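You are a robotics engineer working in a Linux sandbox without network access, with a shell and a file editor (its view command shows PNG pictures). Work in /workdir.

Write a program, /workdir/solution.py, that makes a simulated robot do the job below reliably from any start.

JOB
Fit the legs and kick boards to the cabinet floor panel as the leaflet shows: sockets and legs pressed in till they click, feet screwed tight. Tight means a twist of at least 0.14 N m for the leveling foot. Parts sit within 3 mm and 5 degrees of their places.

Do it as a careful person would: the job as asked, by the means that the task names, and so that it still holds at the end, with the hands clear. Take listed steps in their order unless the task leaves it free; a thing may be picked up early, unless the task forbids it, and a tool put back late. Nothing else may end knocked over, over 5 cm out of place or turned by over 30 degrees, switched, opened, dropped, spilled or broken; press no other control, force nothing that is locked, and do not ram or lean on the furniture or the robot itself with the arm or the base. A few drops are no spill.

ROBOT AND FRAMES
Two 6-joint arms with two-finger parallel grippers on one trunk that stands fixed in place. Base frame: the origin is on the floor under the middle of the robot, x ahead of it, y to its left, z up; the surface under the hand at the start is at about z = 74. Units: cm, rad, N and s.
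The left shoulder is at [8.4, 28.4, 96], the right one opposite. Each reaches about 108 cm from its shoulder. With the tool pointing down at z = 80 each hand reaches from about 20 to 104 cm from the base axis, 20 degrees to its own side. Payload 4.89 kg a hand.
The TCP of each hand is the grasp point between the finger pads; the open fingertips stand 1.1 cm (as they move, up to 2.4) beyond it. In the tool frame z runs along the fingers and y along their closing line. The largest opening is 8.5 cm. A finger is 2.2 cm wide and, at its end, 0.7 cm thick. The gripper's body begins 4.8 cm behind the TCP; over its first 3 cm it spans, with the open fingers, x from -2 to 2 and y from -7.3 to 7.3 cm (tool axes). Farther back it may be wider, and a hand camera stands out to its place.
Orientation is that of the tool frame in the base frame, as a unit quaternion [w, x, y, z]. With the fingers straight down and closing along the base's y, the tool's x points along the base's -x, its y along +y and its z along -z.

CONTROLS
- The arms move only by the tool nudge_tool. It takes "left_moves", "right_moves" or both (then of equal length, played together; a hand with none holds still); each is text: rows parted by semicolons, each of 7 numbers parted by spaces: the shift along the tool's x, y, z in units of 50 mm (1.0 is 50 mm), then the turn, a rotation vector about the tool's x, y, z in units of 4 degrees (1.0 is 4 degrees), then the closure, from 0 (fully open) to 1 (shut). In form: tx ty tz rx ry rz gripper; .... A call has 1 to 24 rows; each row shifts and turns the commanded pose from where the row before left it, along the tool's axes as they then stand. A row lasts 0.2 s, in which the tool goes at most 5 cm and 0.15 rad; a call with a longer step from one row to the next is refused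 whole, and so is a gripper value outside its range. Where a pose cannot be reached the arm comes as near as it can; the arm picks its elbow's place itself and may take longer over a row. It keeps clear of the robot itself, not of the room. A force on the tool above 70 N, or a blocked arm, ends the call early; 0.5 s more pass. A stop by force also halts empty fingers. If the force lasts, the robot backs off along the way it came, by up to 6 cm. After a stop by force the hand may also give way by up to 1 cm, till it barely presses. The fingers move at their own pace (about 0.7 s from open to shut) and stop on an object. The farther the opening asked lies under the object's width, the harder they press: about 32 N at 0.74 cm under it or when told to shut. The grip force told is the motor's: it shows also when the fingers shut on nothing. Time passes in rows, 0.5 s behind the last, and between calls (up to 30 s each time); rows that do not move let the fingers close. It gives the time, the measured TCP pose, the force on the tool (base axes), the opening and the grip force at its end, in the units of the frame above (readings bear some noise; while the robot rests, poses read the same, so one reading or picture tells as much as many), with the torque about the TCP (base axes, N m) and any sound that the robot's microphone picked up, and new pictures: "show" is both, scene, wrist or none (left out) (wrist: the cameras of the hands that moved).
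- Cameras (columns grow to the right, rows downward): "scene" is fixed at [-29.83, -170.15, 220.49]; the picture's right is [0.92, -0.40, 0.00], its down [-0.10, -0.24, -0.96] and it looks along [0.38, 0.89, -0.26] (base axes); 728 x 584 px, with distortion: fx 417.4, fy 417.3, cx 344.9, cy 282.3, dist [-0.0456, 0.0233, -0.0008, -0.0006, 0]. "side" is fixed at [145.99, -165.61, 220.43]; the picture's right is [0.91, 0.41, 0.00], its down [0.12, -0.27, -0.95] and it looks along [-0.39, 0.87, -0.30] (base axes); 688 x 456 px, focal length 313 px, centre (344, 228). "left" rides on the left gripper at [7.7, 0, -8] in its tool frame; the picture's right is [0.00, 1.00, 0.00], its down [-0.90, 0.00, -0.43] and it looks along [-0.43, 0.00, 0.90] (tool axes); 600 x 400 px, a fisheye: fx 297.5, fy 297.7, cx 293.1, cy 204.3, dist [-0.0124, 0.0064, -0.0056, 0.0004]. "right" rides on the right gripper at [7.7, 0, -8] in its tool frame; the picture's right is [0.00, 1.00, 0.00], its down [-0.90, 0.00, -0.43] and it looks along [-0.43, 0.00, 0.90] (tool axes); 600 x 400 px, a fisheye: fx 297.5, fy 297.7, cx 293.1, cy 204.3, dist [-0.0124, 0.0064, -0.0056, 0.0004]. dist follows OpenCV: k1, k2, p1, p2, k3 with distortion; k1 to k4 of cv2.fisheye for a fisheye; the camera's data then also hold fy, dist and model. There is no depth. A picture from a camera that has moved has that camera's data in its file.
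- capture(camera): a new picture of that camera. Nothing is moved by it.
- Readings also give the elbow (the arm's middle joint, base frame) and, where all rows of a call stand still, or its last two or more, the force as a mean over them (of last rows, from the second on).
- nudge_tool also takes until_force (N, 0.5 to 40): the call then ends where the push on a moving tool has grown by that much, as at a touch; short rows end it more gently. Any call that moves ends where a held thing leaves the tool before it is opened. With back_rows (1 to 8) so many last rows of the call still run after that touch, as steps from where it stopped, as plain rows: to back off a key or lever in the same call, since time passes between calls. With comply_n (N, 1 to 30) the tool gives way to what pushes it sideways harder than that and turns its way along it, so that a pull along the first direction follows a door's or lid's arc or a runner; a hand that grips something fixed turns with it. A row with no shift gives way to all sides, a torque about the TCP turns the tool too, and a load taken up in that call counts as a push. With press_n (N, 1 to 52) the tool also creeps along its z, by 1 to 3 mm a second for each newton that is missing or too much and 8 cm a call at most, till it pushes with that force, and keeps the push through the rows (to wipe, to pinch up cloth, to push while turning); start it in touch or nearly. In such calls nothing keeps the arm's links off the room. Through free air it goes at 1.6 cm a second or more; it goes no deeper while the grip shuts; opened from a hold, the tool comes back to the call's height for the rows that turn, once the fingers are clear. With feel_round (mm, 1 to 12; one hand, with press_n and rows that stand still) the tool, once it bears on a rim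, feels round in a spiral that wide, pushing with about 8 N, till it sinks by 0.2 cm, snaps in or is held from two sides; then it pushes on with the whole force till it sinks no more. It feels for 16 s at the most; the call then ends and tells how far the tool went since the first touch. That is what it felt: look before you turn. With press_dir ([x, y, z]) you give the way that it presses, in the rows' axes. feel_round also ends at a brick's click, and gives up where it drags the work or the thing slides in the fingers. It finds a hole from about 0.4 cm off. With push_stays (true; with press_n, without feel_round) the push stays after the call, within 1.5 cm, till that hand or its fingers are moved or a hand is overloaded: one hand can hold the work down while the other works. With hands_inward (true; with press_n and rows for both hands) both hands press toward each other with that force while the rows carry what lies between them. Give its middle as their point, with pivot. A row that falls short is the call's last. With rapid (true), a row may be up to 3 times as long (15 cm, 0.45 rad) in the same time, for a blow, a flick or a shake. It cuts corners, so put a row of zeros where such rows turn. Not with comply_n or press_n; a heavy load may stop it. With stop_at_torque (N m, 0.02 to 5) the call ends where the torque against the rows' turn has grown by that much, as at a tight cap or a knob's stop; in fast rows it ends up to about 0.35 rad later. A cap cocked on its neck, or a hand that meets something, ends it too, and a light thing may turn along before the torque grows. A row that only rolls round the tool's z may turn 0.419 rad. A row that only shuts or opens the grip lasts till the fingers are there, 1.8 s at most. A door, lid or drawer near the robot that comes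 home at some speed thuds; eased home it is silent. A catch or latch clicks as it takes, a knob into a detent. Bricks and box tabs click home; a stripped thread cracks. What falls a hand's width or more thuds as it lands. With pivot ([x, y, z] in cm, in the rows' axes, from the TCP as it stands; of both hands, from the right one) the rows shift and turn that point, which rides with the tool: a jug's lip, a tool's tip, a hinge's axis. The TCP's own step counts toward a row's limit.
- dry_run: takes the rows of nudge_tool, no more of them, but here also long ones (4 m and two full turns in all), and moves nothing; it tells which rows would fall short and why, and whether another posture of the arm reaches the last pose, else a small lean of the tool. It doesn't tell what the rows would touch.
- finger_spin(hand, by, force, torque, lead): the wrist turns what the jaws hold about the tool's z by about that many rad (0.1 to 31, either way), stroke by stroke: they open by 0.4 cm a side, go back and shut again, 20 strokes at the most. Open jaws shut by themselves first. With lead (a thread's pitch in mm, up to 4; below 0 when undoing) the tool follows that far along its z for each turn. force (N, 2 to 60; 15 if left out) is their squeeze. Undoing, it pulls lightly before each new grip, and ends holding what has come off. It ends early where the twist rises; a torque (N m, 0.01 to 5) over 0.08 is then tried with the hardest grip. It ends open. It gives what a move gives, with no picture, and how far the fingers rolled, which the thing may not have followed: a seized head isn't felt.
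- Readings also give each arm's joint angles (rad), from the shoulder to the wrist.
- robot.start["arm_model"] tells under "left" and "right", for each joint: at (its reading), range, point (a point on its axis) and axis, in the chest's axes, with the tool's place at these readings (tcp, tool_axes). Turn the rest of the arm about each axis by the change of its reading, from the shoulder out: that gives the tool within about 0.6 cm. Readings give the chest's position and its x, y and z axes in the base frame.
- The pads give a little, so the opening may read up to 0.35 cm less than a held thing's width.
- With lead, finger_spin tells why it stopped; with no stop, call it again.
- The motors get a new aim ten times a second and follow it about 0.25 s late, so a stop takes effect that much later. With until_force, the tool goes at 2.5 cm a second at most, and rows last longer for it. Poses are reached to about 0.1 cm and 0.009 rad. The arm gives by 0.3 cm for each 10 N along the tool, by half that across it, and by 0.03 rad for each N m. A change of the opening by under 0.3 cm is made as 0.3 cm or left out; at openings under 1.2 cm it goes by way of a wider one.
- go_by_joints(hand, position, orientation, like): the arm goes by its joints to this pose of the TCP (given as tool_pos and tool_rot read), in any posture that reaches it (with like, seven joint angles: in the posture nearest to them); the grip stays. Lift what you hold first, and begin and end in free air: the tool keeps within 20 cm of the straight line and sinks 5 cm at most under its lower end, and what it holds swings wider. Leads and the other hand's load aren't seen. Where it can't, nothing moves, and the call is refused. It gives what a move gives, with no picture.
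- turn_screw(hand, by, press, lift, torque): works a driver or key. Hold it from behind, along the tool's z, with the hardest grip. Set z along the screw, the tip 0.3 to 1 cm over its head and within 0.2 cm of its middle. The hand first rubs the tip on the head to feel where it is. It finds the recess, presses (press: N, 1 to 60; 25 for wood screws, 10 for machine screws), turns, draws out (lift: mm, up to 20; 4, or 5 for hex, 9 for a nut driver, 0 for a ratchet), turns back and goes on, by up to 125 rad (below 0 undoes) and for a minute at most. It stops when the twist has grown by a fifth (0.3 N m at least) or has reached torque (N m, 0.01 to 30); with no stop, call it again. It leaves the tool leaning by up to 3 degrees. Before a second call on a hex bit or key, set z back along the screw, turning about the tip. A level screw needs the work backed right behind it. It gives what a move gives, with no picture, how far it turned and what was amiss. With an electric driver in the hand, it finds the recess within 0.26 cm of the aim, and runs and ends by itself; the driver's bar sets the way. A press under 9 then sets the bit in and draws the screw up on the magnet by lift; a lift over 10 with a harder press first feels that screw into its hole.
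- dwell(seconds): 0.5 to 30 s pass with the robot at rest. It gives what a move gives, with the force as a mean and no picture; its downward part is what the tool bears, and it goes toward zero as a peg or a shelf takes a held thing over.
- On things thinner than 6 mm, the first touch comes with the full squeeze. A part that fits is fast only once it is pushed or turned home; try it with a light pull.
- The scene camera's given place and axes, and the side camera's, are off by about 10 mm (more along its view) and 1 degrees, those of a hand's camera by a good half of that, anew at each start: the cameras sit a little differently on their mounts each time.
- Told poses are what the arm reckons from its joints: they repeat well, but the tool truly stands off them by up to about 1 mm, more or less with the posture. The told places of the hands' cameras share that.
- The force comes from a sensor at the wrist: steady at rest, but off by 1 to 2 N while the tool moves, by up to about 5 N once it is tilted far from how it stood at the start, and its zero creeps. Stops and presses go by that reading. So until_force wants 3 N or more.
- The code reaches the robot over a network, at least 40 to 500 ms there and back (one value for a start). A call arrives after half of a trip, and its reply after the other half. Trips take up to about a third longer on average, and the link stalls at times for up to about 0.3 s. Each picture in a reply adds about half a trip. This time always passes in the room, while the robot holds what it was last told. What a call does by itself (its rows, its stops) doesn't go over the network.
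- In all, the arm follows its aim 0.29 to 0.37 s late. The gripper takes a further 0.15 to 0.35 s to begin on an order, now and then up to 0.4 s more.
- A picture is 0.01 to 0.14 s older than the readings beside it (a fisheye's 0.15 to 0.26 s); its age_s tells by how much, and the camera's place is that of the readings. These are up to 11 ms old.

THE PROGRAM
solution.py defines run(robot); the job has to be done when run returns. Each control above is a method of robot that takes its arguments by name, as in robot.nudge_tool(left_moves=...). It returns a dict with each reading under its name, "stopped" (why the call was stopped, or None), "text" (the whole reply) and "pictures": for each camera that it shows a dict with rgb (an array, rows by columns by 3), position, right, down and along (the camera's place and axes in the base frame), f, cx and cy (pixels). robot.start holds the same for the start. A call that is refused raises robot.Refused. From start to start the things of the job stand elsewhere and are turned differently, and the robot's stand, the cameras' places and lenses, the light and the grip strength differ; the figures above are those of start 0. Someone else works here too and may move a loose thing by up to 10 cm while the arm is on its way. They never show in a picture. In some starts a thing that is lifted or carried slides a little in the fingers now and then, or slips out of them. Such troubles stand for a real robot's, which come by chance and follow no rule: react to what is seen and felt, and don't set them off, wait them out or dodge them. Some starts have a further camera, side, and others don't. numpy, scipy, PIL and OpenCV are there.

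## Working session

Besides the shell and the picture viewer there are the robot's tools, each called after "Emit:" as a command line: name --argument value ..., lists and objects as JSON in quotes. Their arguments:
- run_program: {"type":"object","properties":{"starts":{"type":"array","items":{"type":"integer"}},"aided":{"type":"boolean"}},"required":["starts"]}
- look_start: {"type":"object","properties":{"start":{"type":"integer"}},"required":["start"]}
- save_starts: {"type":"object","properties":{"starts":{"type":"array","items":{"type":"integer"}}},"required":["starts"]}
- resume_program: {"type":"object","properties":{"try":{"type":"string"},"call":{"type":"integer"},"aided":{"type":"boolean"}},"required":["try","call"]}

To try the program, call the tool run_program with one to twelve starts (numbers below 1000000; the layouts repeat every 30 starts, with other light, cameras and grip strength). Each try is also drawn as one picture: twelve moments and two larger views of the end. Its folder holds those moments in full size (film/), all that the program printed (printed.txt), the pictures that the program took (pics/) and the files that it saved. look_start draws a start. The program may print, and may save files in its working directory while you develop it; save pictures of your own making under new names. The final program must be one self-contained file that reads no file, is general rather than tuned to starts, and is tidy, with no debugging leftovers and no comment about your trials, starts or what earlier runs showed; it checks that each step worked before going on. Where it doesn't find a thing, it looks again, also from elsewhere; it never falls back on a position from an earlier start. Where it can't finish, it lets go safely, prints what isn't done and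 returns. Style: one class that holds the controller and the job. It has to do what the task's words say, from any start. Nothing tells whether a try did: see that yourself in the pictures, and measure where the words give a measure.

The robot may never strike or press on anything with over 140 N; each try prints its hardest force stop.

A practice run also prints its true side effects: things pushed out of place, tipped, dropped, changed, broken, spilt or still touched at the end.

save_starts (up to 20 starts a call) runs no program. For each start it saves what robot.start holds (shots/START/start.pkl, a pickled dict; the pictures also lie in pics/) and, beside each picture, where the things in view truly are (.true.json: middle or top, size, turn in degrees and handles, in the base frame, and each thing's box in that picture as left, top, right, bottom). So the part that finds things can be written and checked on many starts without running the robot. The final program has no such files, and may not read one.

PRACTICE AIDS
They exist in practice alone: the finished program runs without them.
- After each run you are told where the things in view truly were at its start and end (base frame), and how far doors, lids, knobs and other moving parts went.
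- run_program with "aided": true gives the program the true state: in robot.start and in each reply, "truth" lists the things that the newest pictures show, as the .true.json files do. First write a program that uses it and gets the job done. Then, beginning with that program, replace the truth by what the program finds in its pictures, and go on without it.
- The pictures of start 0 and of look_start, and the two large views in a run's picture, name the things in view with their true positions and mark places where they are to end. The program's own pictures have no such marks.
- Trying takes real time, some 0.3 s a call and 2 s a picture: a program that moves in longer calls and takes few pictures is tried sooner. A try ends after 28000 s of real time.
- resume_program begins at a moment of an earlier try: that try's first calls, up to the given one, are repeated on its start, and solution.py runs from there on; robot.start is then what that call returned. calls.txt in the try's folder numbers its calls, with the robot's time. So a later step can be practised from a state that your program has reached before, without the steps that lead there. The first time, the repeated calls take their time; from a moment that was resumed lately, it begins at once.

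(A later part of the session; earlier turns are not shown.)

Emit:
run_program --starts '[40,44,46,47,49,50,51,53,54,55,57,59]' --aided true

```text
start 40: the program ran to its end; ended at 1425 s after 550 calls; force stops 0; side effects: none; picture: runs/019_start40/film.png
truly, at the start (base frame, cm): cabinet floor panel middle [80.7, -8.3, 74.9], turned -92.0 degrees; front kick board middle [76.6, -42.0, 79.3], turned -4.0 degrees; side kick board middle [76.3, -50.8, 79.3], turned -4.0 degrees; corner connector middle [99.6, -41.1, 75.3], turned -87.0 degrees; leg socket middle [64.0, 13.7, 77.1], turned -91.0 degrees; cabinet leg middle [65.4, -32.1, 79.4], turned -94.0 degrees; leveling foot middle [74.1, 22.1, 76.5], turned -91.0 degrees; leg socket middle [74.0, 13.6, 77.1], turned -91.0 degrees; cabinet leg middle [70.9, -33.8, 76.8], turned -90.0 degrees; leveling foot middle [84.1, 22.0, 76.5], turned -91.0 degrees; leg socket middle [84.0, 13.5, 77.1], turned -91.0 degrees; cabinet leg middle [76.2, -31.1, 76.8], turned 78.0 degrees; leveling foot middle [64.2, 30.7, 76.5], turned -91.0 degrees; leg socket middle [64.1, 22.2, 77.1], turned -91.0 degrees; cabinet leg middle [87.6, -33.2, 76.8], turned -126.0 degrees; leveling foot middle [74.2, 30.6, 76.5], turned -91.0 degrees
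truly, at the end (base frame, cm): cabinet floor panel middle [80.8, -8.3, 74.9], turned -94.0 degrees; front kick board middle [71.3, -6.4, 79.9], turned -93.0 degrees; side kick board middle [81.6, -19.1, 79.9], turned -4.0 degrees; corner connector middle [68.3, -20.3, 79.9], turned 177.0 degrees; leg socket middle [71.7, -17.3, 76.5], turned -111.0 degrees; cabinet leg middle [89.9, 0.6, 80.5], turned -74.0 degrees; leveling foot middle [89.9, 0.6, 84.8], turned -109.0 degrees; leg socket middle [88.7, -18.4, 76.5], turned -122.0 degrees; cabinet leg middle [73.0, 1.7, 80.5], turned -105.0 degrees; leveling foot middle [71.7, -17.3, 84.8], turned -122.0 degrees; leg socket middle [73.0, 1.7, 76.5], turned -97.0 degrees; cabinet leg middle [71.7, -17.3, 80.5], turned 135.0 degrees; leveling foot middle [88.7, -18.4, 84.8], turned -131.0 degrees; leg socket middle [89.9, 0.6, 76.5], turned -125.0 degrees; cabinet leg middle [88.7, -18.4, 80.5], turned -88.0 degrees; leveling foot middle [73.0, 1.7, 84.8], turned -114.0 degrees

start 44: the program ran to its end; ended at 1581 s after 572 calls; force stops 0; side effects: none; picture: runs/019_start44/film.png
truly, at the start (base frame, cm): cabinet floor panel middle [81.1, -8.2, 74.9], turned -90.0 degrees; front kick board middle [77.7, -39.8, 79.3], turned 0.0 degrees; side kick board middle [73.8, -51.6, 78.1], turned 0.0 degrees; corner connector middle [93.3, -28.7, 79.3], turned -139.0 degrees; leg socket middle [61.1, 14.2, 76.1], turned 100.0 degrees; cabinet leg middle [65.9, -30.7, 79.4], turned -90.0 degrees; leveling foot middle [77.2, 21.7, 76.5], turned -90.0 degrees; leg socket middle [77.2, 13.2, 77.1], turned -90.0 degrees; cabinet leg middle [72.1, -30.7, 79.4], turned -90.0 degrees; leveling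 foot middle [87.2, 21.7, 76.5], turned -90.0 degrees; leg socket middle [87.2, 13.2, 77.1], turned -90.0 degrees; cabinet leg middle [76.9, -28.7, 76.8], turned 63.0 degrees; leveling foot middle [67.2, 30.2, 76.5], turned -90.0 degrees; leg socket middle [67.2, 21.7, 77.1], turned -90.0 degrees; cabinet leg middle [83.5, -31.8, 76.8], turned -130.0 degrees; leveling foot middle [77.2, 30.2, 76.5], turned -90.0 degrees
truly, at the end (base frame, cm): cabinet floor panel middle [81.1, -8.3, 74.9], turned -92.0 degrees; front kick board middle [71.4, -6.6, 79.9], turned -92.0 degrees; side kick board middle [82.0, -19.0, 79.9], turned -2.0 degrees; corner connector middle [68.9, -20.6, 79.9], turned -93.0 degrees; leg socket middle [72.2, -17.5, 76.5], turned 68.0 degrees; cabinet leg middle [89.9, 0.9, 80.5], turned -70.0 degrees; leveling foot middle [89.9, 0.9, 84.8], turned -112.0 degrees; leg socket middle [89.2, -18.1, 76.5], turned -107.0 degrees; cabinet leg middle [89.2, -18.1, 80.5], turned -76.0 degrees; leveling foot middle [72.2, -17.5, 84.8], turned -120.0 degrees; leg socket middle [73.0, 1.5, 76.5], turned -95.0 degrees; cabinet leg middle [72.2, -17.5, 80.5], turned 136.0 degrees; leveling foot middle [89.2, -18.1, 84.8], turned -129.0 degrees; leg socket middle [89.9, 0.9, 76.5], turned -111.0 degrees; cabinet leg middle [73.0, 1.5, 80.5], turned -74.0 degrees; leveling foot middle [73.0, 1.5, 84.8], turned -109.0 degrees

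start 46: the program ran to its end; ended at 1400 s after 508 calls; force stops 0; side effects: none; picture: runs/019_start46/film.png
truly, at the start (base frame, cm): cabinet floor panel middle [78.7, -8.8, 74.9], turned -90.0 degrees; front kick board middle [76.0, -39.9, 79.3], turned 4.0 degrees; side kick board middle [77.0, -48.6, 79.3], turned 4.0 degrees; corner connector middle [88.5, -29.5, 79.3], turned -86.0 degrees; leg socket middle [64.7, 13.9, 77.1], turned -92.0 degrees; cabinet leg middle [61.3, -31.1, 76.8], turned 174.0 degrees; leveling foot middle [75.0, 22.0, 76.5], turned -92.0 degrees; leg socket middle [74.7, 13.6, 77.1], turned -92.0 degrees; cabinet leg middle [69.7, -31.3, 79.4], turned -86.0 degrees; leveling foot middle [85.0, 21.7, 76.5], turned -92.0 degrees; leg socket middle [84.7, 13.2, 77.1], turned -92.0 degrees; cabinet leg middle [75.0, -28.4, 76.8], turned 164.0 degrees; leveling foot middle [65.4, 30.9, 76.5], turned -92.0 degrees; leg socket middle [65.0, 22.4, 77.1], turned -92.0 degrees; cabinet leg middle [82.0, -30.3, 79.4], turned -86.0 degrees; leveling foot middle [75.3, 30.5, 76.5], turned -92.0 degrees
truly, at the end (base frame, cm): cabinet floor panel middle [79.3, -8.4, 74.9], turned -92.0 degrees; front kick board middle [69.7, -6.7, 79.9], turned -93.0 degrees; side kick board middle [80.2, -19.2, 79.9], turned -3.0 degrees; corner connector middle [66.9, -20.6, 79.9], turned -93.0 degrees; leg socket middle [87.4, -18.3, 76.5], turned -121.0 degrees; cabinet leg middle [70.4, -17.5, 80.5], turned 47.0 degrees; leveling foot middle [88.2, 0.7, 84.8], turned -110.0 degrees; leg socket middle [88.2, 0.7, 76.5], turned -103.0 degrees; cabinet leg middle [88.2, 0.7, 80.5], turned -68.0 degrees; leveling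 foot middle [71.2, 1.5, 84.8], turned -104.0 degrees; leg socket middle [71.2, 1.5, 76.5], turned -102.0 degrees; cabinet leg middle [71.2, 1.5, 80.5], turned -169.0 degrees; leveling foot middle [87.4, -18.3, 84.8], turned -132.0 degrees; leg socket middle [70.4, -17.5, 76.5], turned -122.0 degrees; cabinet leg middle [87.4, -18.3, 80.5], turned -81.0 degrees; leveling foot middle [70.4, -17.5, 84.8], turned -129.0 degrees

start 47: the program ran to its end; ended at 1344 s after 507 calls; force stops 0; side effects: none; picture: runs/019_start47/film.png
truly, at the start (base frame, cm): cabinet floor panel middle [77.4, -8.9, 74.9], turned -90.0 degrees; front kick board middle [75.9, -39.5, 79.3], turned 0.0 degrees; side kick board middle [86.0, -51.6, 78.1], turned -1.0 degrees; corner connector middle [89.9, -28.5, 79.3], turned 92.0 degrees; leg socket middle [66.6, 14.4, 77.1], turned -93.0 degrees; cabinet leg middle [61.4, -28.7, 76.8], turned -140.0 degrees; leveling foot middle [77.0, 22.4, 76.5], turned -93.0 degrees; leg socket middle [76.5, 13.9, 77.1], turned -93.0 degrees; cabinet leg middle [70.2, -30.4, 79.4], turned -90.0 degrees; leveling foot middle [87.0, 21.9, 76.5], turned -93.0 degrees; leg socket middle [86.5, 13.4, 77.1], turned -93.0 degrees; cabinet leg middle [58.3, -21.6, 75.6], turned 118.0 degrees; leveling foot middle [67.4, 31.4, 76.5], turned -93.0 degrees; leg socket middle [60.7, 22.1, 76.1], turned -102.0 degrees; cabinet leg middle [82.6, -27.9, 76.8], turned 28.0 degrees; leveling foot middle [77.4, 30.9, 76.5], turned -93.0 degrees
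truly, at the end (base frame, cm): cabinet floor panel middle [77.5, -9.1, 74.9], turned -91.0 degrees; front kick board middle [67.9, -7.7, 79.9], turned -91.0 degrees; side kick board middle [78.8, -19.7, 79.9], turned -1.0 degrees; corner connector middle [65.8, -21.6, 79.9], turned -89.0 degrees; leg socket middle [85.9, -18.7, 76.5], turned -116.0 degrees; cabinet leg middle [69.1, 0.5, 80.5], turned -124.0 degrees; leveling foot middle [85.9, -18.7, 84.8], turned -122.0 degrees; leg socket middle [86.1, 0.3, 76.5], turned -108.0 degrees; cabinet leg middle [86.1, 0.3, 80.5], turned -74.0 degrees; leveling foot middle [68.9, -18.5, 84.8], turned -117.0 degrees; leg socket middle [69.1, 0.5, 76.5], turned -100.0 degrees; cabinet leg middle [85.9, -18.7, 80.5], turned 100.0 degrees; leveling foot middle [86.1, 0.3, 84.8], turned -115.0 degrees; leg socket middle [68.9, -18.5, 76.5], turned -149.0 degrees; cabinet leg middle [68.9, -18.5, 80.5], turned 64.0 degrees; leveling foot middle [69.1, 0.5, 84.8], turned -140.0 degrees

start 49: the program ran to its end; ended at 1374 s after 533 calls; force stops 0; side effects: none; picture: runs/019_start49/film.png
truly, at the start (base frame, cm): cabinet floor panel middle [78.7, -8.8, 74.9], turned -90.0 degrees; front kick board middle [76.7, -40.2, 79.3], turned 2.0 degrees; side kick board middle [77.4, -49.0, 79.3], turned 2.0 degrees; corner connector middle [97.2, -32.7, 75.5], turned 91.0 degrees; leg socket middle [67.7, 13.0, 77.1], turned -87.0 degrees; cabinet leg middle [64.5, -29.5, 76.8], turned -135.0 degrees; leveling foot middle [77.2, 22.1, 76.5], turned -87.0 degrees; leg socket middle [77.7, 13.6, 77.1], turned -87.0 degrees; cabinet leg middle [72.1, -32.1, 76.8], turned -38.0 degrees; leveling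 foot middle [87.2, 22.7, 76.5], turned -87.0 degrees; leg socket middle [87.7, 14.2, 77.1], turned -87.0 degrees; cabinet leg middle [76.9, -31.1, 79.4], turned -88.0 degrees; leveling foot middle [66.7, 30.0, 76.5], turned -87.0 degrees; leg socket middle [60.9, 22.5, 76.0], turned -10.0 degrees; cabinet leg middle [83.1, -30.9, 79.4], turned -88.0 degrees; leveling foot middle [76.7, 30.6, 76.5], turned -87.0 degrees
truly, at the end (base frame, cm): cabinet floor panel middle [78.7, -8.8, 74.9], turned -90.0 degrees; front kick board middle [69.0, -7.4, 79.9], turned -90.0 degrees; side kick board middle [80.0, -19.4, 79.9], turned 0.0 degrees; corner connector middle [66.9, -21.5, 79.9], turned -178.0 degrees; leg socket middle [87.2, -18.3, 76.5], turned -107.0 degrees; cabinet leg middle [70.3, 0.8, 80.5], turned -170.0 degrees; leveling foot middle [70.3, 0.8, 84.8], turned -110.0 degrees; leg socket middle [87.3, 0.7, 76.5], turned -90.0 degrees; cabinet leg middle [70.2, -18.2, 80.5], turned 153.0 degrees; leveling foot middle [70.2, -18.2, 84.8], turned -112.0 degrees; leg socket middle [70.3, 0.8, 76.5], turned -92.0 degrees; cabinet leg middle [87.3, 0.7, 80.5], turned -62.0 degrees; leveling foot middle [87.2, -18.3, 84.8], turned -119.0 degrees; leg socket middle [70.2, -18.2, 76.5], turned -53.0 degrees; cabinet leg middle [87.2, -18.3, 80.5], turned -74.0 degrees; leveling foot middle [87.3, 0.7, 84.8], turned -112.0 degrees

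start 50: the program ran to its end; ended at 1534 s after 517 calls; force stops 0; side effects: none; picture: runs/019_start50/film.png
truly, at the start (base frame, cm): cabinet floor panel middle [79.8, -8.2, 74.9], turned -90.0 degrees; front kick board middle [76.4, -39.8, 79.3], turned -5.0 degrees; side kick board middle [75.9, -48.6, 79.3], turned -5.0 degrees; corner connector middle [91.3, -33.9, 79.3], turned -80.0 degrees; leg socket middle [67.2, 13.2, 77.1], turned -90.0 degrees; cabinet leg middle [65.0, -27.6, 76.8], turned -164.0 degrees; leveling foot middle [77.2, 21.7, 76.5], turned -90.0 degrees; leg socket middle [77.2, 13.2, 77.1], turned -90.0 degrees; cabinet leg middle [72.3, -29.2, 76.8], turned -66.0 degrees; leveling foot middle [87.2, 21.7, 76.5], turned -90.0 degrees; leg socket middle [87.2, 13.2, 77.1], turned -90.0 degrees; cabinet leg middle [77.7, -30.8, 79.4], turned -95.0 degrees; leveling foot middle [67.2, 30.2, 76.5], turned -90.0 degrees; leg socket middle [61.0, 20.8, 76.1], turned -115.0 degrees; cabinet leg middle [83.0, -34.0, 76.8], turned -99.0 degrees; leveling foot middle [77.2, 30.2, 76.5], turned -90.0 degrees
truly, at the end (base frame, cm): cabinet floor panel middle [79.8, -7.7, 74.9], turned -90.0 degrees; front kick board middle [70.1, -6.3, 79.9], turned -90.0 degrees; side kick board middle [81.1, -18.3, 79.9], turned 0.0 degrees; corner connector middle [68.1, -20.5, 79.9], turned -86.0 degrees; leg socket middle [88.3, 1.8, 76.5], turned -98.0 degrees; cabinet leg middle [71.3, 1.9, 80.5], turned -154.0 degrees; leveling foot middle [88.3, 1.8, 84.8], turned -99.0 degrees; leg socket middle [88.2, -17.2, 76.5], turned -109.0 degrees; cabinet leg middle [71.2, -17.1, 80.5], turned -117.0 degrees; leveling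 foot middle [71.2, -17.1, 84.8], turned -120.0 degrees; leg socket middle [71.3, 1.9, 76.5], turned -98.0 degrees; cabinet leg middle [88.3, 1.8, 80.5], turned -76.0 degrees; leveling foot middle [88.2, -17.2, 84.8], turned -130.0 degrees; leg socket middle [71.2, -17.1, 76.5], turned -171.0 degrees; cabinet leg middle [88.2, -17.2, 80.5], turned -130.0 degrees; leveling foot middle [71.3, 1.9, 84.8], turned -113.0 degrees

start 51: the program ran to its end; ended at 1732 s after 578 calls; force stops 0; side effects: none; picture: runs/019_start51/film.png
truly, at the start (base frame, cm): cabinet floor panel middle [78.7, -8.8, 74.9], turned -90.0 degrees; front kick board middle [77.1, -41.4, 79.3], turned 11.0 degrees; side kick board middle [79.1, -49.9, 79.3], turned 11.0 degrees; corner connector middle [90.4, -26.7, 79.3], turned 179.0 degrees; leg socket middle [67.8, 13.9, 77.1], turned -85.0 degrees; cabinet leg middle [63.8, -32.3, 76.8], turned -150.0 degrees; leveling foot middle [77.0, 23.2, 76.5], turned -85.0 degrees; leg socket middle [77.8, 14.8, 77.1], turned -85.0 degrees; cabinet leg middle [70.8, -31.5, 76.8], turned 71.0 degrees; leveling foot middle [87.0, 24.2, 76.5], turned -85.0 degrees; leg socket middle [87.8, 15.7, 77.1], turned -85.0 degrees; cabinet leg middle [76.6, -30.3, 76.8], turned 9.0 degrees; leveling foot middle [66.3, 30.8, 76.5], turned -85.0 degrees; leg socket middle [67.1, 22.3, 77.1], turned -85.0 degrees; cabinet leg middle [82.0, -31.2, 79.4], turned -79.0 degrees; leveling foot middle [76.3, 31.7, 76.5], turned -85.0 degrees
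truly, at the end (base frame, cm): cabinet floor panel middle [78.8, -8.7, 74.9], turned -91.0 degrees; front kick board middle [69.2, -7.3, 79.9], turned -90.0 degrees; side kick board middle [80.2, -19.4, 81.6], turned -1.0 degrees; corner connector middle [91.8, -22.3, 77.3], turned 156.0 degrees; leg socket middle [87.2, -18.3, 76.5], turned -111.0 degrees; cabinet leg middle [87.2, -18.3, 80.5], turned 91.0 degrees; leveling foot middle [77.0, 23.2, 76.5], turned -85.0 degrees; leg socket middle [87.4, 0.7, 76.5], turned -103.0 degrees; cabinet leg middle [70.3, -18.1, 80.5], turned 139.0 degrees; leveling foot middle [87.0, 24.2, 76.5], turned -85.0 degrees; leg socket middle [70.4, 0.9, 76.5], turned -99.0 degrees; cabinet leg middle [70.4, 0.9, 80.5], turned 141.0 degrees; leveling foot middle [66.3, 30.8, 76.5], turned -85.0 degrees; leg socket middle [70.2, -18.1, 76.5], turned -115.0 degrees; cabinet leg middle [87.4, 0.7, 80.5], turned -50.0 degrees; leveling foot middle [76.3, 31.7, 76.5], turned -85.0 degrees
Trouble: the leg is not where it was.
Trouble: the side board is not home.
Trouble: the leg is not home.
Trouble: the leg is not home.
Trouble: the leg is not home.
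Trouble: the leg is not home.
Traceback (most recent call last):
  File "<string>", line 112, in dev_run
  File "g_job.py", line 797, in do_job
  File "<string>", line 96, in work
KeyboardInterrupt: too many troubles

start 53: the program ran to its end; ended at 1448 s after 553 calls; force stops 0; side effects: none; picture: runs/019_start53/film.png
truly, at the start (base frame, cm): cabinet floor panel middle [83.2, -8.7, 74.9], turned -95.0 degrees; front kick board middle [77.0, -40.8, 79.3], turned -4.0 degrees; side kick board middle [76.6, -49.6, 79.3], turned -4.0 degrees; corner connector middle [90.9, -32.5, 79.3], turned -94.0 degrees; leg socket middle [59.4, 13.4, 75.9], turned 72.0 degrees; cabinet leg middle [65.9, -30.8, 79.4], turned -94.0 degrees; leveling foot middle [77.0, 23.1, 76.5], turned -88.0 degrees; leg socket middle [77.3, 14.6, 77.1], turned -88.0 degrees; cabinet leg middle [72.0, -31.3, 79.4], turned -94.0 degrees; leveling foot middle [87.0, 23.4, 76.5], turned -88.0 degrees; leg socket middle [87.3, 14.9, 77.1], turned -88.0 degrees; cabinet leg middle [78.2, -31.8, 79.4], turned -94.0 degrees; leveling foot middle [66.8, 31.3, 76.5], turned -88.0 degrees; leg socket middle [67.0, 22.8, 77.1], turned -88.0 degrees; cabinet leg middle [85.0, -33.2, 76.8], turned 108.0 degrees; leveling foot middle [76.8, 31.6, 76.5], turned -88.0 degrees
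truly, at the end (base frame, cm): cabinet floor panel middle [84.1, -9.2, 74.9], turned -94.0 degrees; front kick board middle [74.5, -7.1, 79.9], turned -94.0 degrees; side kick board middle [84.6, -19.9, 79.9], turned -4.0 degrees; corner connector middle [71.4, -21.1, 79.9], turned -89.0 degrees; leg socket middle [74.9, -18.0, 76.5], turned 39.0 degrees; cabinet leg middle [93.3, -0.3, 80.5], turned -71.0 degrees; leveling foot middle [93.3, -0.3, 84.8], turned -109.0 degrees; leg socket middle [93.3, -0.3, 76.5], turned -106.0 degrees; cabinet leg middle [76.3, 0.9, 80.5], turned -66.0 degrees; leveling foot middle [74.9, -18.0, 84.8], turned -110.0 degrees; leg socket middle [76.3, 0.9, 76.5], turned -98.0 degrees; cabinet leg middle [91.8, -19.3, 80.5], turned -92.0 degrees; leveling foot middle [91.8, -19.3, 84.8], turned -126.0 degrees; leg socket middle [91.8, -19.3, 76.5], turned -113.0 degrees; cabinet leg middle [74.9, -18.0, 80.5], turned 141.0 degrees; leveling foot middle [76.3, 0.9, 84.8], turned -116.0 degrees

start 54: the program ran to its end; ended at 1444 s after 560 calls; force stops 0; side effects: none; picture: runs/019_start54/film.png
truly, at the start (base frame, cm): cabinet floor panel middle [80.1, -8.7, 74.9], turned -90.0 degrees; front kick board middle [78.2, -42.8, 79.3], turned 13.0 degrees; side kick board middle [80.4, -51.4, 79.3], turned 13.0 degrees; corner connector middle [89.3, -28.0, 79.3], turned 55.0 degrees; leg socket middle [61.0, 12.1, 76.1], turned 30.0 degrees; cabinet leg middle [65.4, -39.0, 76.8], turned -117.0 degrees; leveling foot middle [77.2, 21.7, 76.5], turned -90.0 degrees; leg socket middle [77.2, 13.2, 77.1], turned -90.0 degrees; cabinet leg middle [71.1, -33.4, 76.8], turned -92.0 degrees; leveling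 foot middle [87.2, 21.7, 76.5], turned -90.0 degrees; leg socket middle [87.2, 13.2, 77.1], turned -90.0 degrees; cabinet leg middle [80.4, -25.3, 75.6], turned 89.0 degrees; leveling foot middle [67.2, 30.2, 76.5], turned -90.0 degrees; leg socket middle [67.2, 21.7, 77.1], turned -90.0 degrees; cabinet leg middle [84.2, -34.5, 76.8], turned -12.0 degrees; leveling foot middle [77.2, 30.2, 76.5], turned -90.0 degrees
truly, at the end (base frame, cm): cabinet floor panel middle [80.0, -8.7, 74.9], turned -91.0 degrees; front kick board middle [70.3, -7.2, 79.9], turned -90.0 degrees; side kick board middle [81.3, -19.4, 79.9], turned 0.0 degrees; corner connector middle [68.2, -21.4, 79.9], turned -90.0 degrees; leg socket middle [71.4, -18.1, 76.5], turned -4.0 degrees; cabinet leg middle [88.4, -18.3, 80.5], turned 103.0 degrees; leveling foot middle [88.6, 0.7, 84.8], turned -106.0 degrees; leg socket middle [88.6, 0.7, 76.5], turned -107.0 degrees; cabinet leg middle [88.6, 0.7, 80.5], turned 22.0 degrees; leveling foot middle [71.4, -18.1, 84.8], turned -123.0 degrees; leg socket middle [71.6, 0.9, 76.5], turned -94.0 degrees; cabinet leg middle [71.4, -18.1, 80.5], turned -140.0 degrees; leveling foot middle [88.4, -18.3, 84.8], turned -128.0 degrees; leg socket middle [88.4, -18.3, 76.5], turned -118.0 degrees; cabinet leg middle [71.6, 0.9, 80.5], turned 158.0 degrees; leveling foot middle [71.6, 0.9, 84.8], turned -108.0 degrees

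start 55: the program ran to its end; ended at 1599 s after 644 calls; force stops 0; side effects: none; picture: runs/019_start55/film.png
truly, at the start (base frame, cm): cabinet floor panel middle [83.7, -13.8, 74.9], turned -90.0 degrees; front kick board middle [82.5, -43.6, 79.3], turned 2.0 degrees; side kick board middle [83.1, -52.4, 79.3], turned 2.0 degrees; corner connector middle [105.8, -43.4, 75.3], turned -101.0 degrees; leg socket middle [72.5, 8.5, 77.1], turned -89.0 degrees; cabinet leg middle [70.4, -34.9, 79.4], turned -88.0 degrees; leveling foot middle [82.3, 17.1, 76.5], turned -89.0 degrees; leg socket middle [82.5, 8.7, 77.1], turned -89.0 degrees; cabinet leg middle [76.6, -34.7, 79.4], turned -88.0 degrees; leveling foot middle [92.3, 17.3, 76.5], turned -89.0 degrees; leg socket middle [92.5, 8.8, 77.1], turned -89.0 degrees; cabinet leg middle [86.7, -34.9, 76.8], turned 21.0 degrees; leveling foot middle [72.2, 25.5, 76.5], turned -89.0 degrees; leg socket middle [66.1, 17.6, 76.1], turned -144.0 degrees; cabinet leg middle [92.9, -34.6, 76.8], turned -101.0 degrees; leveling foot middle [82.2, 25.6, 76.5], turned -89.0 degrees
truly, at the end (base frame, cm): cabinet floor panel middle [83.7, -13.0, 74.9], turned -89.0 degrees; front kick board middle [74.0, -11.9, 79.9], turned -89.0 degrees; side kick board middle [85.3, -23.6, 79.9], turned 1.0 degrees; corner connector middle [72.2, -25.9, 79.9], turned -179.0 degrees; leg socket middle [92.4, -22.3, 76.5], turned -116.0 degrees; cabinet leg middle [92.0, -3.3, 80.5], turned -71.0 degrees; leveling foot middle [92.0, -3.3, 84.8], turned -105.0 degrees; leg socket middle [92.0, -3.3, 76.5], turned -99.0 degrees; cabinet leg middle [92.4, -22.3, 80.5], turned -79.0 degrees; leveling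 foot middle [75.0, -3.7, 84.8], turned -100.0 degrees; leg socket middle [75.0, -3.7, 76.5], turned -93.0 degrees; cabinet leg middle [75.0, -3.7, 80.5], turned 161.0 degrees; leveling foot middle [92.4, -22.3, 84.8], turned -127.0 degrees; leg socket middle [75.4, -22.7, 76.5], turned 167.0 degrees; cabinet leg middle [75.4, -22.7, 80.5], turned -86.0 degrees; leveling foot middle [75.4, -22.7, 84.8], turned -124.0 degrees

start 57: the program ran to its end; ended at 1165 s after 435 calls; force stops 0; side effects: none; picture: runs/019_start57/film.png
truly, at the start (base frame, cm): cabinet floor panel middle [83.7, -8.8, 74.9], turned -90.0 degrees; front kick board middle [82.0, -39.4, 79.3], turned 0.0 degrees; side kick board middle [89.7, -51.5, 78.1], turned 1.0 degrees; corner connector middle [93.7, -28.2, 79.3], turned 144.0 degrees; leg socket middle [66.0, 11.0, 76.1], turned 86.0 degrees; cabinet leg middle [65.8, -24.8, 75.7], turned 89.0 degrees; leveling foot middle [82.2, 21.7, 76.5], turned -90.0 degrees; leg socket middle [82.2, 13.2, 77.1], turned -90.0 degrees; cabinet leg middle [76.8, -28.0, 76.8], turned 114.0 degrees; leveling foot middle [92.2, 21.7, 76.5], turned -90.0 degrees; leg socket middle [92.2, 13.2, 77.1], turned -90.0 degrees; cabinet leg middle [82.6, -30.3, 79.4], turned -90.0 degrees; leveling foot middle [72.2, 30.2, 76.5], turned -90.0 degrees; leg socket middle [64.3, 28.7, 75.9], turned -169.0 degrees; cabinet leg middle [66.1, -31.6, 76.7], turned 141.0 degrees; leveling foot middle [82.2, 30.2, 76.5], turned -90.0 degrees
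truly, at the end (base frame, cm): cabinet floor panel middle [84.2, -9.0, 74.9], turned -91.0 degrees; front kick board middle [74.5, -7.5, 79.9], turned -91.0 degrees; side kick board middle [85.3, -19.7, 79.9], turned -1.0 degrees; corner connector middle [72.2, -21.6, 79.9], turned -90.0 degrees; leg socket middle [75.5, -18.4, 76.5], turned 51.0 degrees; cabinet leg middle [75.8, 0.6, 80.5], turned 84.0 degrees; leveling foot middle [92.8, 0.3, 84.8], turned -113.0 degrees; leg socket middle [92.5, -18.7, 76.5], turned -107.0 degrees; cabinet leg middle [75.5, -18.4, 80.5], turned -177.0 degrees; leveling foot middle [92.2, 21.7, 76.5], turned -90.0 degrees; leg socket middle [75.8, 0.6, 76.5], turned -109.0 degrees; cabinet leg middle [92.8, 0.3, 80.4], turned -72.0 degrees; leveling foot middle [92.5, -18.7, 84.8], turned -118.0 degrees; leg socket middle [92.8, 0.3, 76.5], turned 72.0 degrees; cabinet leg middle [92.5, -18.7, 80.5], turned 160.0 degrees; leveling foot middle [82.2, 30.2, 76.5], turned -90.0 degrees
Trouble: the fingertips do not reach the leg.
Trouble: the fingertips do not reach the leg.
Trouble: the fingertips do not reach the leg.
Trouble: the fingertips do not reach the leg.
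Trouble: the fingertips do not reach the leg.
Trouble: the fingertips do not reach the leg.
Not done: leg, leg, leg, foot, foot, foot

start 59: the program ran to its end; ended at 1435 s after 558 calls; force stops 0; side effects: none; picture: runs/019_start59/film.png
truly, at the start (base frame, cm): cabinet floor panel middle [77.5, -8.7, 74.9], turned -92.0 degrees; front kick board middle [77.9, -39.9, 79.3], turned -3.0 degrees; side kick board middle [77.7, -48.7, 79.3], turned -3.0 degrees; corner connector middle [91.6, -31.3, 79.3], turned -93.0 degrees; leg socket middle [65.0, 12.7, 77.1], turned -89.0 degrees; cabinet leg middle [63.3, -31.8, 76.8], turned -85.0 degrees; leveling foot middle [75.0, 21.3, 76.5], turned -89.0 degrees; leg socket middle [75.0, 12.8, 77.1], turned -89.0 degrees; cabinet leg middle [72.8, -30.5, 79.4], turned -93.0 degrees; leveling foot middle [85.0, 21.4, 76.5], turned -89.0 degrees; leg socket middle [85.0, 12.9, 77.1], turned -89.0 degrees; cabinet leg middle [80.1, -32.7, 76.8], turned -113.0 degrees; leveling foot middle [64.9, 29.7, 76.5], turned -89.0 degrees; leg socket middle [65.0, 21.2, 77.1], turned -89.0 degrees; cabinet leg middle [86.6, -33.1, 76.8], turned 17.0 degrees; leveling foot middle [74.9, 29.8, 76.5], turned -89.0 degrees
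truly, at the end (base frame, cm): cabinet floor panel middle [77.8, -9.1, 74.9], turned -93.0 degrees; front kick board middle [68.3, -7.2, 79.9], turned -93.0 degrees; side kick board middle [78.6, -19.8, 79.9], turned -3.0 degrees; corner connector middle [65.5, -21.1, 79.9], turned -94.0 degrees; leg socket middle [86.8, -0.1, 76.5], turned -105.0 degrees; cabinet leg middle [85.7, -19.0, 80.5], turned 75.0 degrees; leveling foot middle [86.8, -0.1, 84.8], turned -100.0 degrees; leg socket middle [68.7, -18.1, 76.5], turned -115.0 degrees; cabinet leg middle [86.8, -0.1, 80.5], turned -80.0 degrees; leveling foot middle [69.8, 0.9, 84.8], turned -121.0 degrees; leg socket middle [69.8, 0.9, 76.5], turned -91.0 degrees; cabinet leg middle [69.8, 0.9, 80.5], turned -165.0 degrees; leveling foot middle [85.7, -19.0, 84.8], turned -127.0 degrees; leg socket middle [85.7, -19.0, 76.5], turned -115.0 degrees; cabinet leg middle [68.7, -18.1, 80.5], turned 132.0 degrees; leveling foot middle [68.7, -18.1, 84.8], turned -126.0 degrees
Trouble: the leg is not in the fingers.
Trouble: the leg is not in the fingers.
```

```bash
cd /workdir; grep -n -A42 '===== side board' runs/019_start51/log.txt | head -75 | cut -c1-230
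```

```text
226:[ 516 1563.3   335] ===== side board [  1.36 -13.3 ]
227-[ 516 1563.3   335] plan right side board [ 79.6  -52.69  79.33] tilt 0.1 az 10.7 cost 0.3 final True open 3.2 lean 0->0 cam [-11.06  -0.    11.39] tcp [-3.36  0.    3.39] goal [ 79.95 -22.18  80.07] (0.0s)
228-[ 521 1576.5   335] take [ 79.65 -52.67  79.35] tilt 0.8 az 10.7 moved [0.05 0.66] score [0.73] gap 1.21 25.2 F [ 0.1 -1.8 -0.2] | truth d [ 0.06  0.   -0.02] yaw 11.0 tilt 2
229-[ 524 1582.8   336]   held d [-0.   -0.12 -0.11] [-0.66  0.26  0.19] score [0.71 0.72] | truth d [-0.02 -0.15  0.17] yaw -1.0 tilt 1
230-[ 524 1582.8   336]   panel d [ 0.12  0.01 -0.05] [ 0.01 -0.02 -0.03] score 0.61 | truth d [ 0.07 -0.17  0.08] yaw -90.0 tilt 0
231-[ 530 1598.1   336]   sink 1.42 3 free r p [ 76.73 -21.95  86.29] F [ 0.5 -2.5 -1.3] T [ 0.36 -0.12  0.03] gap 1.21 
232-[ 530 1598.1   336] enter True -1.03 lined [-0.01  0.06  0.02] [0.07 0.06 0.08]
233-[ 531 1600.8   336]   sound heard: pop
234-[ 531 1600.8   336]   sink 2.43 5 stop r p [ 76.69 -21.97  84.92] F [-1.7 -2.1 -2.9] T [0.39 0.07 0.03] gap 1.21 in row 8 (right hand): force; 's line, as far along as the too
235-[ 532 1603.6   336]   sound heard: snap, pop
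236-[ 532 1603.6   336]   sink 1.66 5 stop r p [ 76.77 -21.94  84.51] F [ 0.8 -1.5 -0.1] T [0.27 0.14 0.04] gap 1.21 in row 9 (right hand): force; 's line, as far along as the too
237-[ 533 1605.4   336]   sink 1.27 5 stop r p [ 76.79 -21.96  84.52] F [-0.2 -1.7 -0.5] T [ 0.29 -0.21  0.06] gap 1.21 in row 4 (right hand): force; 's line, as far along as the too
238-[ 533 1605.4   336]   release at 1.27
239-[ 534 1607.3   336]   sound heard: pop
240-[ 535 1610.4   336] secure False
241-[ 537 1612.9   336]   panel d [ 0.03 -0.02 -0.  ] [0.   0.   0.05] score 0.51 | truth d [ 0.1  -0.19  0.08] yaw -90.0 tilt 0
242-[ 537 1612.9   337]   part side board True 0.52 [-0.04  0.01  2.38] tilt 0.8 az 0.2
243-[ 540 1623.1   337]   row STOP err [1.98 0.3 ] r p [ 78.8  -22.11  88.07] F [ 0.  -2.8  0.8] T [0.37 0.   0.03] gap 0.0 in row 16 (right hand): force; 's line, as far along as the to
244-[ 541 1625.9   337]   sink 1.98 14 stop r p [ 78.8  -22.09  88.07] F [ 0.2 -2.5  0.7] T [0.35 0.03 0.03] gap 0.0 in row 9 (right hand): force; 's line, as far along as the too
245-[ 542 1628.0   337]   pushed False
246-[ 542 1628.0   337] TROUBLE the side board is not home
247-[ 542 1628.0   337] ===== leg [8.5 9.5]
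248-[ 544 1631.4   337]   panel d [0. 0. 0.] [0. 0. 0.] score 0.43 | truth d [ 0.1  -0.19  0.08] yaw -90.0 tilt 0
249-[ 544 1631.4   337]   part leg True 0.67 [-0.12  0.07 -0.04] tilt 0.4 az 0.0
250-[ 548 1644.5   337]   sink 0.14 25 free r p [88.04  0.7  87.06] F [-5.6 -3.6 14.9] T [0.13 0.08 0.05] gap 0.0 
251-[ 549 1648.3   337]   sink 0.12 33 free r p [88.03  0.7  87.04] F [-9.6 -5.4 32.3] T [0.09 0.11 0.04] gap 0.0 
252-[ 550 1652.4   337]   sink 0.10 40 free r p [88.03  0.67 87.02] F [-17.4  -8.4  53.1] T [0.02 0.27 0.09] gap 0.0 
253-[ 551 1654.5   337]   pushed False
254-[ 551 1654.5   337] TROUBLE the leg is not home
255-[ 551 1654.5   337] ===== leg [8.5 9.5]
256-[ 553 1657.1   338]   panel d [0. 0. 0.] [0. 0. 0.] score 0.42 | truth d [ 0.1  -0.19  0.08] yaw -90.0 tilt 0
257-[ 553 1657.1   338]   part leg True 0.67 [-0.09  0.05 -0.09] tilt 0.3 az -0.0
258-[ 557 1670.0   338]   sink 0.13 25 free r p [87.98  0.7  87.05] F [-2.5 -3.  15.8] T [0.11 0.05 0.07] gap 0.0 
259-[ 558 1673.7   338]   sink 0.11 33 free r p [87.97  0.7  87.03] F [-9.  -5.8 33.5] T [0.08 0.18 0.09] gap 0.0 
260-[ 559 1677.8   338]   sink 0.09 40 free r p [88.02  0.71 87.02] F [-17.1 -10.8  52.4] T [-0.04  0.29  0.15] gap 0.0 
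261-[ 560 1679.9   338]   pushed False
262-[ 560 1679.9   338] TROUBLE the leg is not home
263-[ 560 1679.9   338] ===== leg [8.5 9.5]
264-[ 562 1682.5   338]   panel d [0. 0. 0.] [0. 0. 0.] score 0.43 | truth d [ 0.1  -0.19  0.08] yaw -90.0 tilt 0
265-[ 562 1682.5   338]   part leg True 0.65 [-0.12  0.08 -0.01] tilt 0.7 az -0.0
266-[ 566 1695.9   339]   sink 0.12 25 free r p [88.01  0.69 87.03] F [-5.8 -3.9 15.5] T [0.17 0.04 0.07] gap 0.0 
267-[ 567 1699.6   339]   sink 0.09 33 free r p [88.    0.69 87.02] F [-12.5  -6.3  32.9] T [0.1  0.15 0.07] gap 0.0 
268-[ 568 1703.7   339]   sink 0.08 40 free r p [87.98  0.71 87.  ] F [-18.3 -11.4  53.8] T [0.01 0.19 0.1 ] gap 0.0 
```

```bash
cd /workdir; grep -n -B22 -A14 'pop' runs/019_start57/log.txt | head -70 | cut -c1-230; for s in 50 53; do grep -A16 '===== connector' runs/019_start$s/log.txt | cut -c1-200; done
```

```text
168-[ 279  761.8    96] take [72.43 30.31 76.54] tilt 0.3 az 72.4 moved [0.26 0.45] score [0.69] gap 4.8 36.0 F [-0.1 -0.5  0. ] | truth d [0.13 0.21 0.04] yaw -90.0 tilt 1
169-[ 282  769.1    96]   held d [-0.08 -0.02  0.02] [ 0.37  0.1  -0.05] score [0.62 0.64] | truth d [0.24 0.07 0.04] yaw -117.0 tilt 0
170-[ 282  769.1    97]   panel d [-0.   -0.09  0.01] [0.03 0.01 0.12] score 0.60 | truth d [0.16 0.08 0.06] yaw -90.0 tilt 0
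171-[ 286  778.9    97]   sink 0.90 5 stop r p [ 91.97 -18.46  88.55] F [ 0.3 -0.3  0.4] T [0.03 0.12 0.01] gap 4.8 in row 15 (right hand): force; 's line, as far along as the to
172-[ 286  778.9    97] enter True -0.58 lined [-0.   -0.04 -0.05] [0.14 0.06 0.09]
173-[ 287  780.7    97]   sink 0.60 4 stop r p [ 91.96 -18.46  88.55] F [1.  0.4 0.8] T [-0.03  0.1  -0.02] gap 4.8 in row 5 (right hand): force; 's line, as far along as the too
174-[ 288  784.4    97]   stroke False sank 0.10 r p [ 92.35 -17.79  88.44] F [-1.3 -1.9  2.3] T [-0.03  0.03  0.07] gap 4.8 
175-[ 295  803.3    97]   stroke False sank 0.19 r p [ 92.33 -17.5   88.32] F [-5.7  2.4  1.5] T [ 0.1  -0.09  0.03] gap 4.72 
176-[ 302  822.9    97]   stroke False sank 0.19 r p [ 92.39 -17.69  88.16] F [-4.1 -2.9  3.4] T [ 0.01 -0.1   0.05] gap 4.76 
177-[ 309  842.7    97]   stroke False sank 0.20 r p [ 92.42 -17.7   88.02] F [-3.6 -2.2  3.6] T [ 0.01 -0.06  0.03] gap 4.76 
178-[ 316  867.8    97]   stroke True sank 0.20 r p [ 92.52 -17.76  87.87] F [-2.4  1.2  0.4] T [-0.05 -0.11  0.07] gap 4.76 
179-[ 323  892.6    97]   stroke True sank 0.20 r p [ 92.59 -17.76  87.98] F [-4.3  0.2  0.4] T [ 0.02 -0.1   0.07] gap 4.76 
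180-[ 329  910.1    97]   row STOP err [ 1.39 99.47] r p [ 92.13 -18.63  88.16] F [-0.7 -0.7  0.5] T [ 0.08 -0.03 -0.1 ] gap 4.76 in row 22 (right hand): the torque grew by the amount asked; t
181-[ 339  925.6    97]   tighten True [-0.06  0.22  0.23  0.23  0.24  0.3   0.3   0.32  0.3   0.3   0.82]
182-[ 339  925.6    97]   stroke True sank 0.14 r p [ 92.02 -18.47  88.14] F [-0.8 -1.1 -1. ] T [-0.02 -0.04  0.78] gap 4.76 
183-[ 343  932.1    97] screwed True
184-[ 343  932.1    97] secure True
185-[ 343  932.1    97] ===== foot [8.5 9.5]
186-[ 343  932.1    98] plan right foot [82.26 21.68 76.51] tilt 0.0 az -4.3 cost 3.5 final True open 6.8 lean 30->30 cam [-9.88 -5.71  5.46] tcp [-0.64 -0.37  2.39] goal [92.42  0.77 84.89] (0.5s)
187-[ 348  945.0    98] take [82.51 21.83 76.53] tilt 0.6 az -7.4 moved [0.29 3.2 ] score [0.75] gap 4.8 35.3 F [ 0.6 -0.3 -0.8] | truth d [0.21 0.03 0.03] yaw -90.0 tilt 0
188-[ 351  950.9    98]   held d [-0.04  0.06 -0.01] [-0.74 -0.43  0.15] score [0.49 0.49] | truth d [0.24 0.1  0.12] yaw -97.0 tilt 1
189-[ 351  950.9    98]   panel d [ 0.33 -0.22  0.03] [-0.04  0.    0.28] score 0.55 | truth d [0.19 0.05 0.08] yaw -90.0 tilt 0
190:[ 357  964.2    98]   sound heard: pop
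191-[ 357  964.2    98]   sink 0.96 5 stop r p [92.06  0.4  88.52] F [ 0.2  0.6 -1.6] T [-0.02  0.08 -0.02] gap 4.8 in row 15 (right hand): force; 's line, as far along as the to
192-[ 357  964.2    98] enter True -0.57 lined [-0.07 -0.01  0.01] [0.13 0.12 0.15]
193-[ 358  966.4    98]   sound heard: snap
194-[ 358  966.4    98]   sink 0.60 4 stop r p [92.05  0.37 88.48] F [ 0.2 -0.1  0.3] T [0.   0.08 0.02] gap 4.8 in row 7 (right hand): force; 's line, as far along as the too
195-[ 359  969.0    98]   stroke False sank 0.05 r p [92.07  0.81 88.39] F [-6.6 -5.3  4.2] T [-0.05  0.14 -0.08] gap 4.8 
196-[ 364  983.5    98]   stroke False sank 0.12 r p [92.2   0.86 88.41] F [ 1.7 -0.5  3.8] T [-0.03  0.2   0.02] gap 4.8 
197-[ 369  997.9    99]   stroke False sank 0.12 r p [92.2   0.9  88.31] F [ 2.5 -0.3  2.5] T [0.01 0.17 0.06] gap 4.76 
198-[ 374 1011.9    99]   stroke False sank 0.12 r p [92.2   0.92 88.22] F [-5.3 -5.4  3.8] T [ 0.25  0.03 -0.04] gap 4.76 
199-[ 379 1026.1    99]   stroke False sank 0.12 r p [92.2   0.96 88.24] F [0.7 2.  3.4] T [-0.1   0.16  0.02] gap 4.76 
200-[ 384 1040.3    99]   stroke False sank 0.12 r p [92.18  0.96 88.16] F [0.6 1.9 3.2] T [-0.06  0.12  0.03] gap 4.8 
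201-[ 390 1058.4    99]   stroke True sank 0.13 r p [92.23  0.99 88.08] F [ 0.3  0.7 -0.3] T [0.02 0.05 0.05] gap 4.8 
202-[ 396 1076.5    99]   stroke True sank 0.13 r p [92.34  0.89 88.13] F [-6.1 -2.5  2.5] T [ 0.4   0.06 -0.03] gap 4.72 
203-[ 402 1094.4    99]   stroke True sank 0.13 r p [92.26  0.82 88.23] F [-0.6  2.9 -0.1] T [0.21 0.01 0.03] gap 4.8 
204-[ 408 1112.2    99]   row STOP err [1.18 0.67] r p [92.34  0.72 88.29] F [ 1.8  1.6 -0.3] T [-0.01  0.09 -0.16] gap 4.76 in row 8 (right hand): the torque grew by the amount asked; th
[ 231  679.0    91] ===== connector [-12.3 -13.3]
[ 231  679.0    91] plan right connector [ 90.87 -34.53  79.28] tilt 0.1 az 9.8 cost 0.1 final True open 5.1 lean 0->0 cam [-7.7  0.6 11.9] tcp [-0.   0.6  3.9] goal [ 67.66 -21.27  83.95] (0.0s)
[ 235  688.4    96] inspect True connector [ 90.87 -34.51  79.31] tilt 0.0 az 10.7 0.63 bore 0.00 moved [0.05 0.93] | truth d [0.04 0.1  0.01] yaw -80.0 tilt 0
[ 235  688.4    96] plan right connector [ 90.87 -34.51  79.31] tilt 0.0 az 10.7 cost 0.2 final True open 5.1 lean 0->0 cam [-7.7  0.6 11.9] tcp [-0.   0.6  3.9] goal [ 67.66 -21.27  83.95] (0.0s)
[ 240  705.7    96] take [ 90.89 -34.52  79.3 ] tilt 0.0 az 9.9 moved [0.03 0.89] score [0.57] gap 3.04 34.9 F [-0.1 -1.4 -0.3] | truth d [ 0.08  0.07 -0.  ] yaw -80.0 tilt 0
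[ 244  713.3    96]   held d [ 0.04  0.01 -0.02] [ 0.4  -0.36  0.17] score [0.56 0.54] | truth d [0.06 0.03 0.03] yaw -90.0 tilt 0
[ 244  713.3    96]   panel d [-0.    0.03 -0.02] [ 0.02  0.01 -0.01] score 0.57 | truth d [0.03 0.1  0.05] yaw -90.0 tilt 0
[ 244  713.3    96]   boards offset [ 0.01 -0.    0.  ]
[ 250  729.4    97]   sink 1.45 4 free r p [ 67.77 -20.81  90.81] F [ 0.1 -1.9 -1. ] T [0.28 0.01 0.01] gap 3.04 
[ 250  729.4    97] enter True -1.14 lined [-0.   -0.    0.05] [ 0.39 -0.02  0.36]
[ 251  733.1    97]   sink 2.42 5 free r p [ 67.71 -20.79  88.2 ] F [-0.2 -1.9 -0.2] T [ 0.29 -0.04  0.  ] gap 3.04 
[ 252  735.9    97]   sink 0.41 5 free r p [ 67.71 -20.79  87.68] F [-0.1 -1.6 -0.9] T [ 0.24 -0.02  0.  ] gap 3.04 
[ 252  735.9    97]   release at 3.89
[ 254  741.0    97] secure False
[ 256  743.6    97]   panel d [ 0.   -0.03 -0.01] [ 0.   -0.02 -0.04] score 0.58 | truth d [0.03 0.08 0.04] yaw -90.0 tilt 0
[ 256  743.6    98]   part connector True 0.6 [ 0.07 -0.11  0.1 ] tilt 0.8 az 0.8
[ 259  754.7    98]   row STOP err [0.4  0.21] r p [ 67.15 -21.51  86.53] F [-0.4 -1.6  0.1] T [ 0.24 -0.04 -0.02] gap 0.0 in row 14 (right hand): force; 's line, as far along as the to
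[ 227  592.1    85] ===== connector [-12.3 -13.3]
[ 227  592.1    85] plan right connector [ 90.31 -32.95  79.29] tilt 0.1 az -5.0 cost 0.1 final True open 5.1 lean 0->0 cam [-7.7  0.6 11.9] tcp [-0.   0.6  3.9] goal [ 69.88 -20.91  83.97] (0.0s)
[ 235  615.5    96] inspect True connector [ 90.33 -32.96  79.31] tilt 0.0 az -4.1 0.46 bore 0.00 moved [0.02 0.84] | truth d [ 0.08 -0.    0.01] yaw -94.0 tilt 0
[ 235  615.5    96] plan right connector [ 90.33 -32.96  79.31] tilt 0.0 az -4.1 cost 0.2 final True open 5.1 lean 0->0 cam [ 0.6 -7.7 11.9] tcp [0.6 0.  3.9] goal [ 69.88 -20.91  83.97] (0.0s)
[ 241  636.3   101] inspect True connector [ 90.35 -32.93  79.29] tilt 0.0 az -3.6 0.45 bore 0.00 moved [0.03 0.57] | truth d [ 0.09  0.03 -0.01] yaw -94.0 tilt 0
[ 241  636.3   101] take [ 90.35 -32.93  79.29] tilt 0.0 az -3.6 moved [0.03 0.57] score [0.41 0.45 0.45 0.45 0.45 0.46 0.45 0.44 0.41 0.44 0.29 0.26 0.29 0.23 0.2  0.1  0.17 0.17 0.45 0.45 0.45] gap 
[ 241  636.3   101] plan right connector [ 90.35 -32.93  79.29] tilt 0.0 az -3.6 cost 0.2 final True open 5.1 lean 0->0 cam [-7.7  0.6 11.9] tcp [0.  0.6 3.9] goal [ 69.88 -20.91  83.97] (0.0s)
[ 246  652.6   101] take [ 90.35 -32.96  79.29] tilt 0.2 az -4.4 moved [0.03 0.83] score [0.47] gap 3.04 43.4 F [-0.4  0.5  0.3] | truth d [-0.   -0.01 -0.  ] yaw -94.0 tilt 0
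[ 250  659.3   101]   held d [-0.02  0.03  0.03] [ 0.55 -0.08 -0.14] score [0.55 0.56] | truth d [ 0.05  0.01 -0.02] yaw -95.0 tilt 0
[ 250  659.3   102]   panel d [ 0.01 -0.03 -0.02] [ 0.01 -0.03  0.02] score 0.58 | truth d [-0.   -0.05  0.07] yaw -95.0 tilt 0
[ 250  659.3   102]   boards offset [-0.04  0.06 -0.  ]
[ 256  673.1   102]   sink 1.40 4 free r p [ 69.83 -20.29  90.88] F [ 0.3 -0.1  0.4] T [-0.01  0.03  0.02] gap 3.04 
[ 256  673.1   102] enter True -1.22 lined [-0.02  0.04  0.  ] [0.18 0.06 0.11]
[ 257  676.3   102]   sink 2.34 5 free r p [ 69.83 -20.3   88.39] F [0.4 0.2 0.3] T [-0.03 -0.06 -0.01] gap 3.04 
[ 258  679.0   102]   sink 0.45 5 free r p [ 69.86 -20.3   87.76] F [-0.2  0.5  0. ] T [-0.1  -0.05  0.01] gap 3.04 
[ 258  679.0   102]   release at 3.82
[ 260  683.2   102] secure False
```

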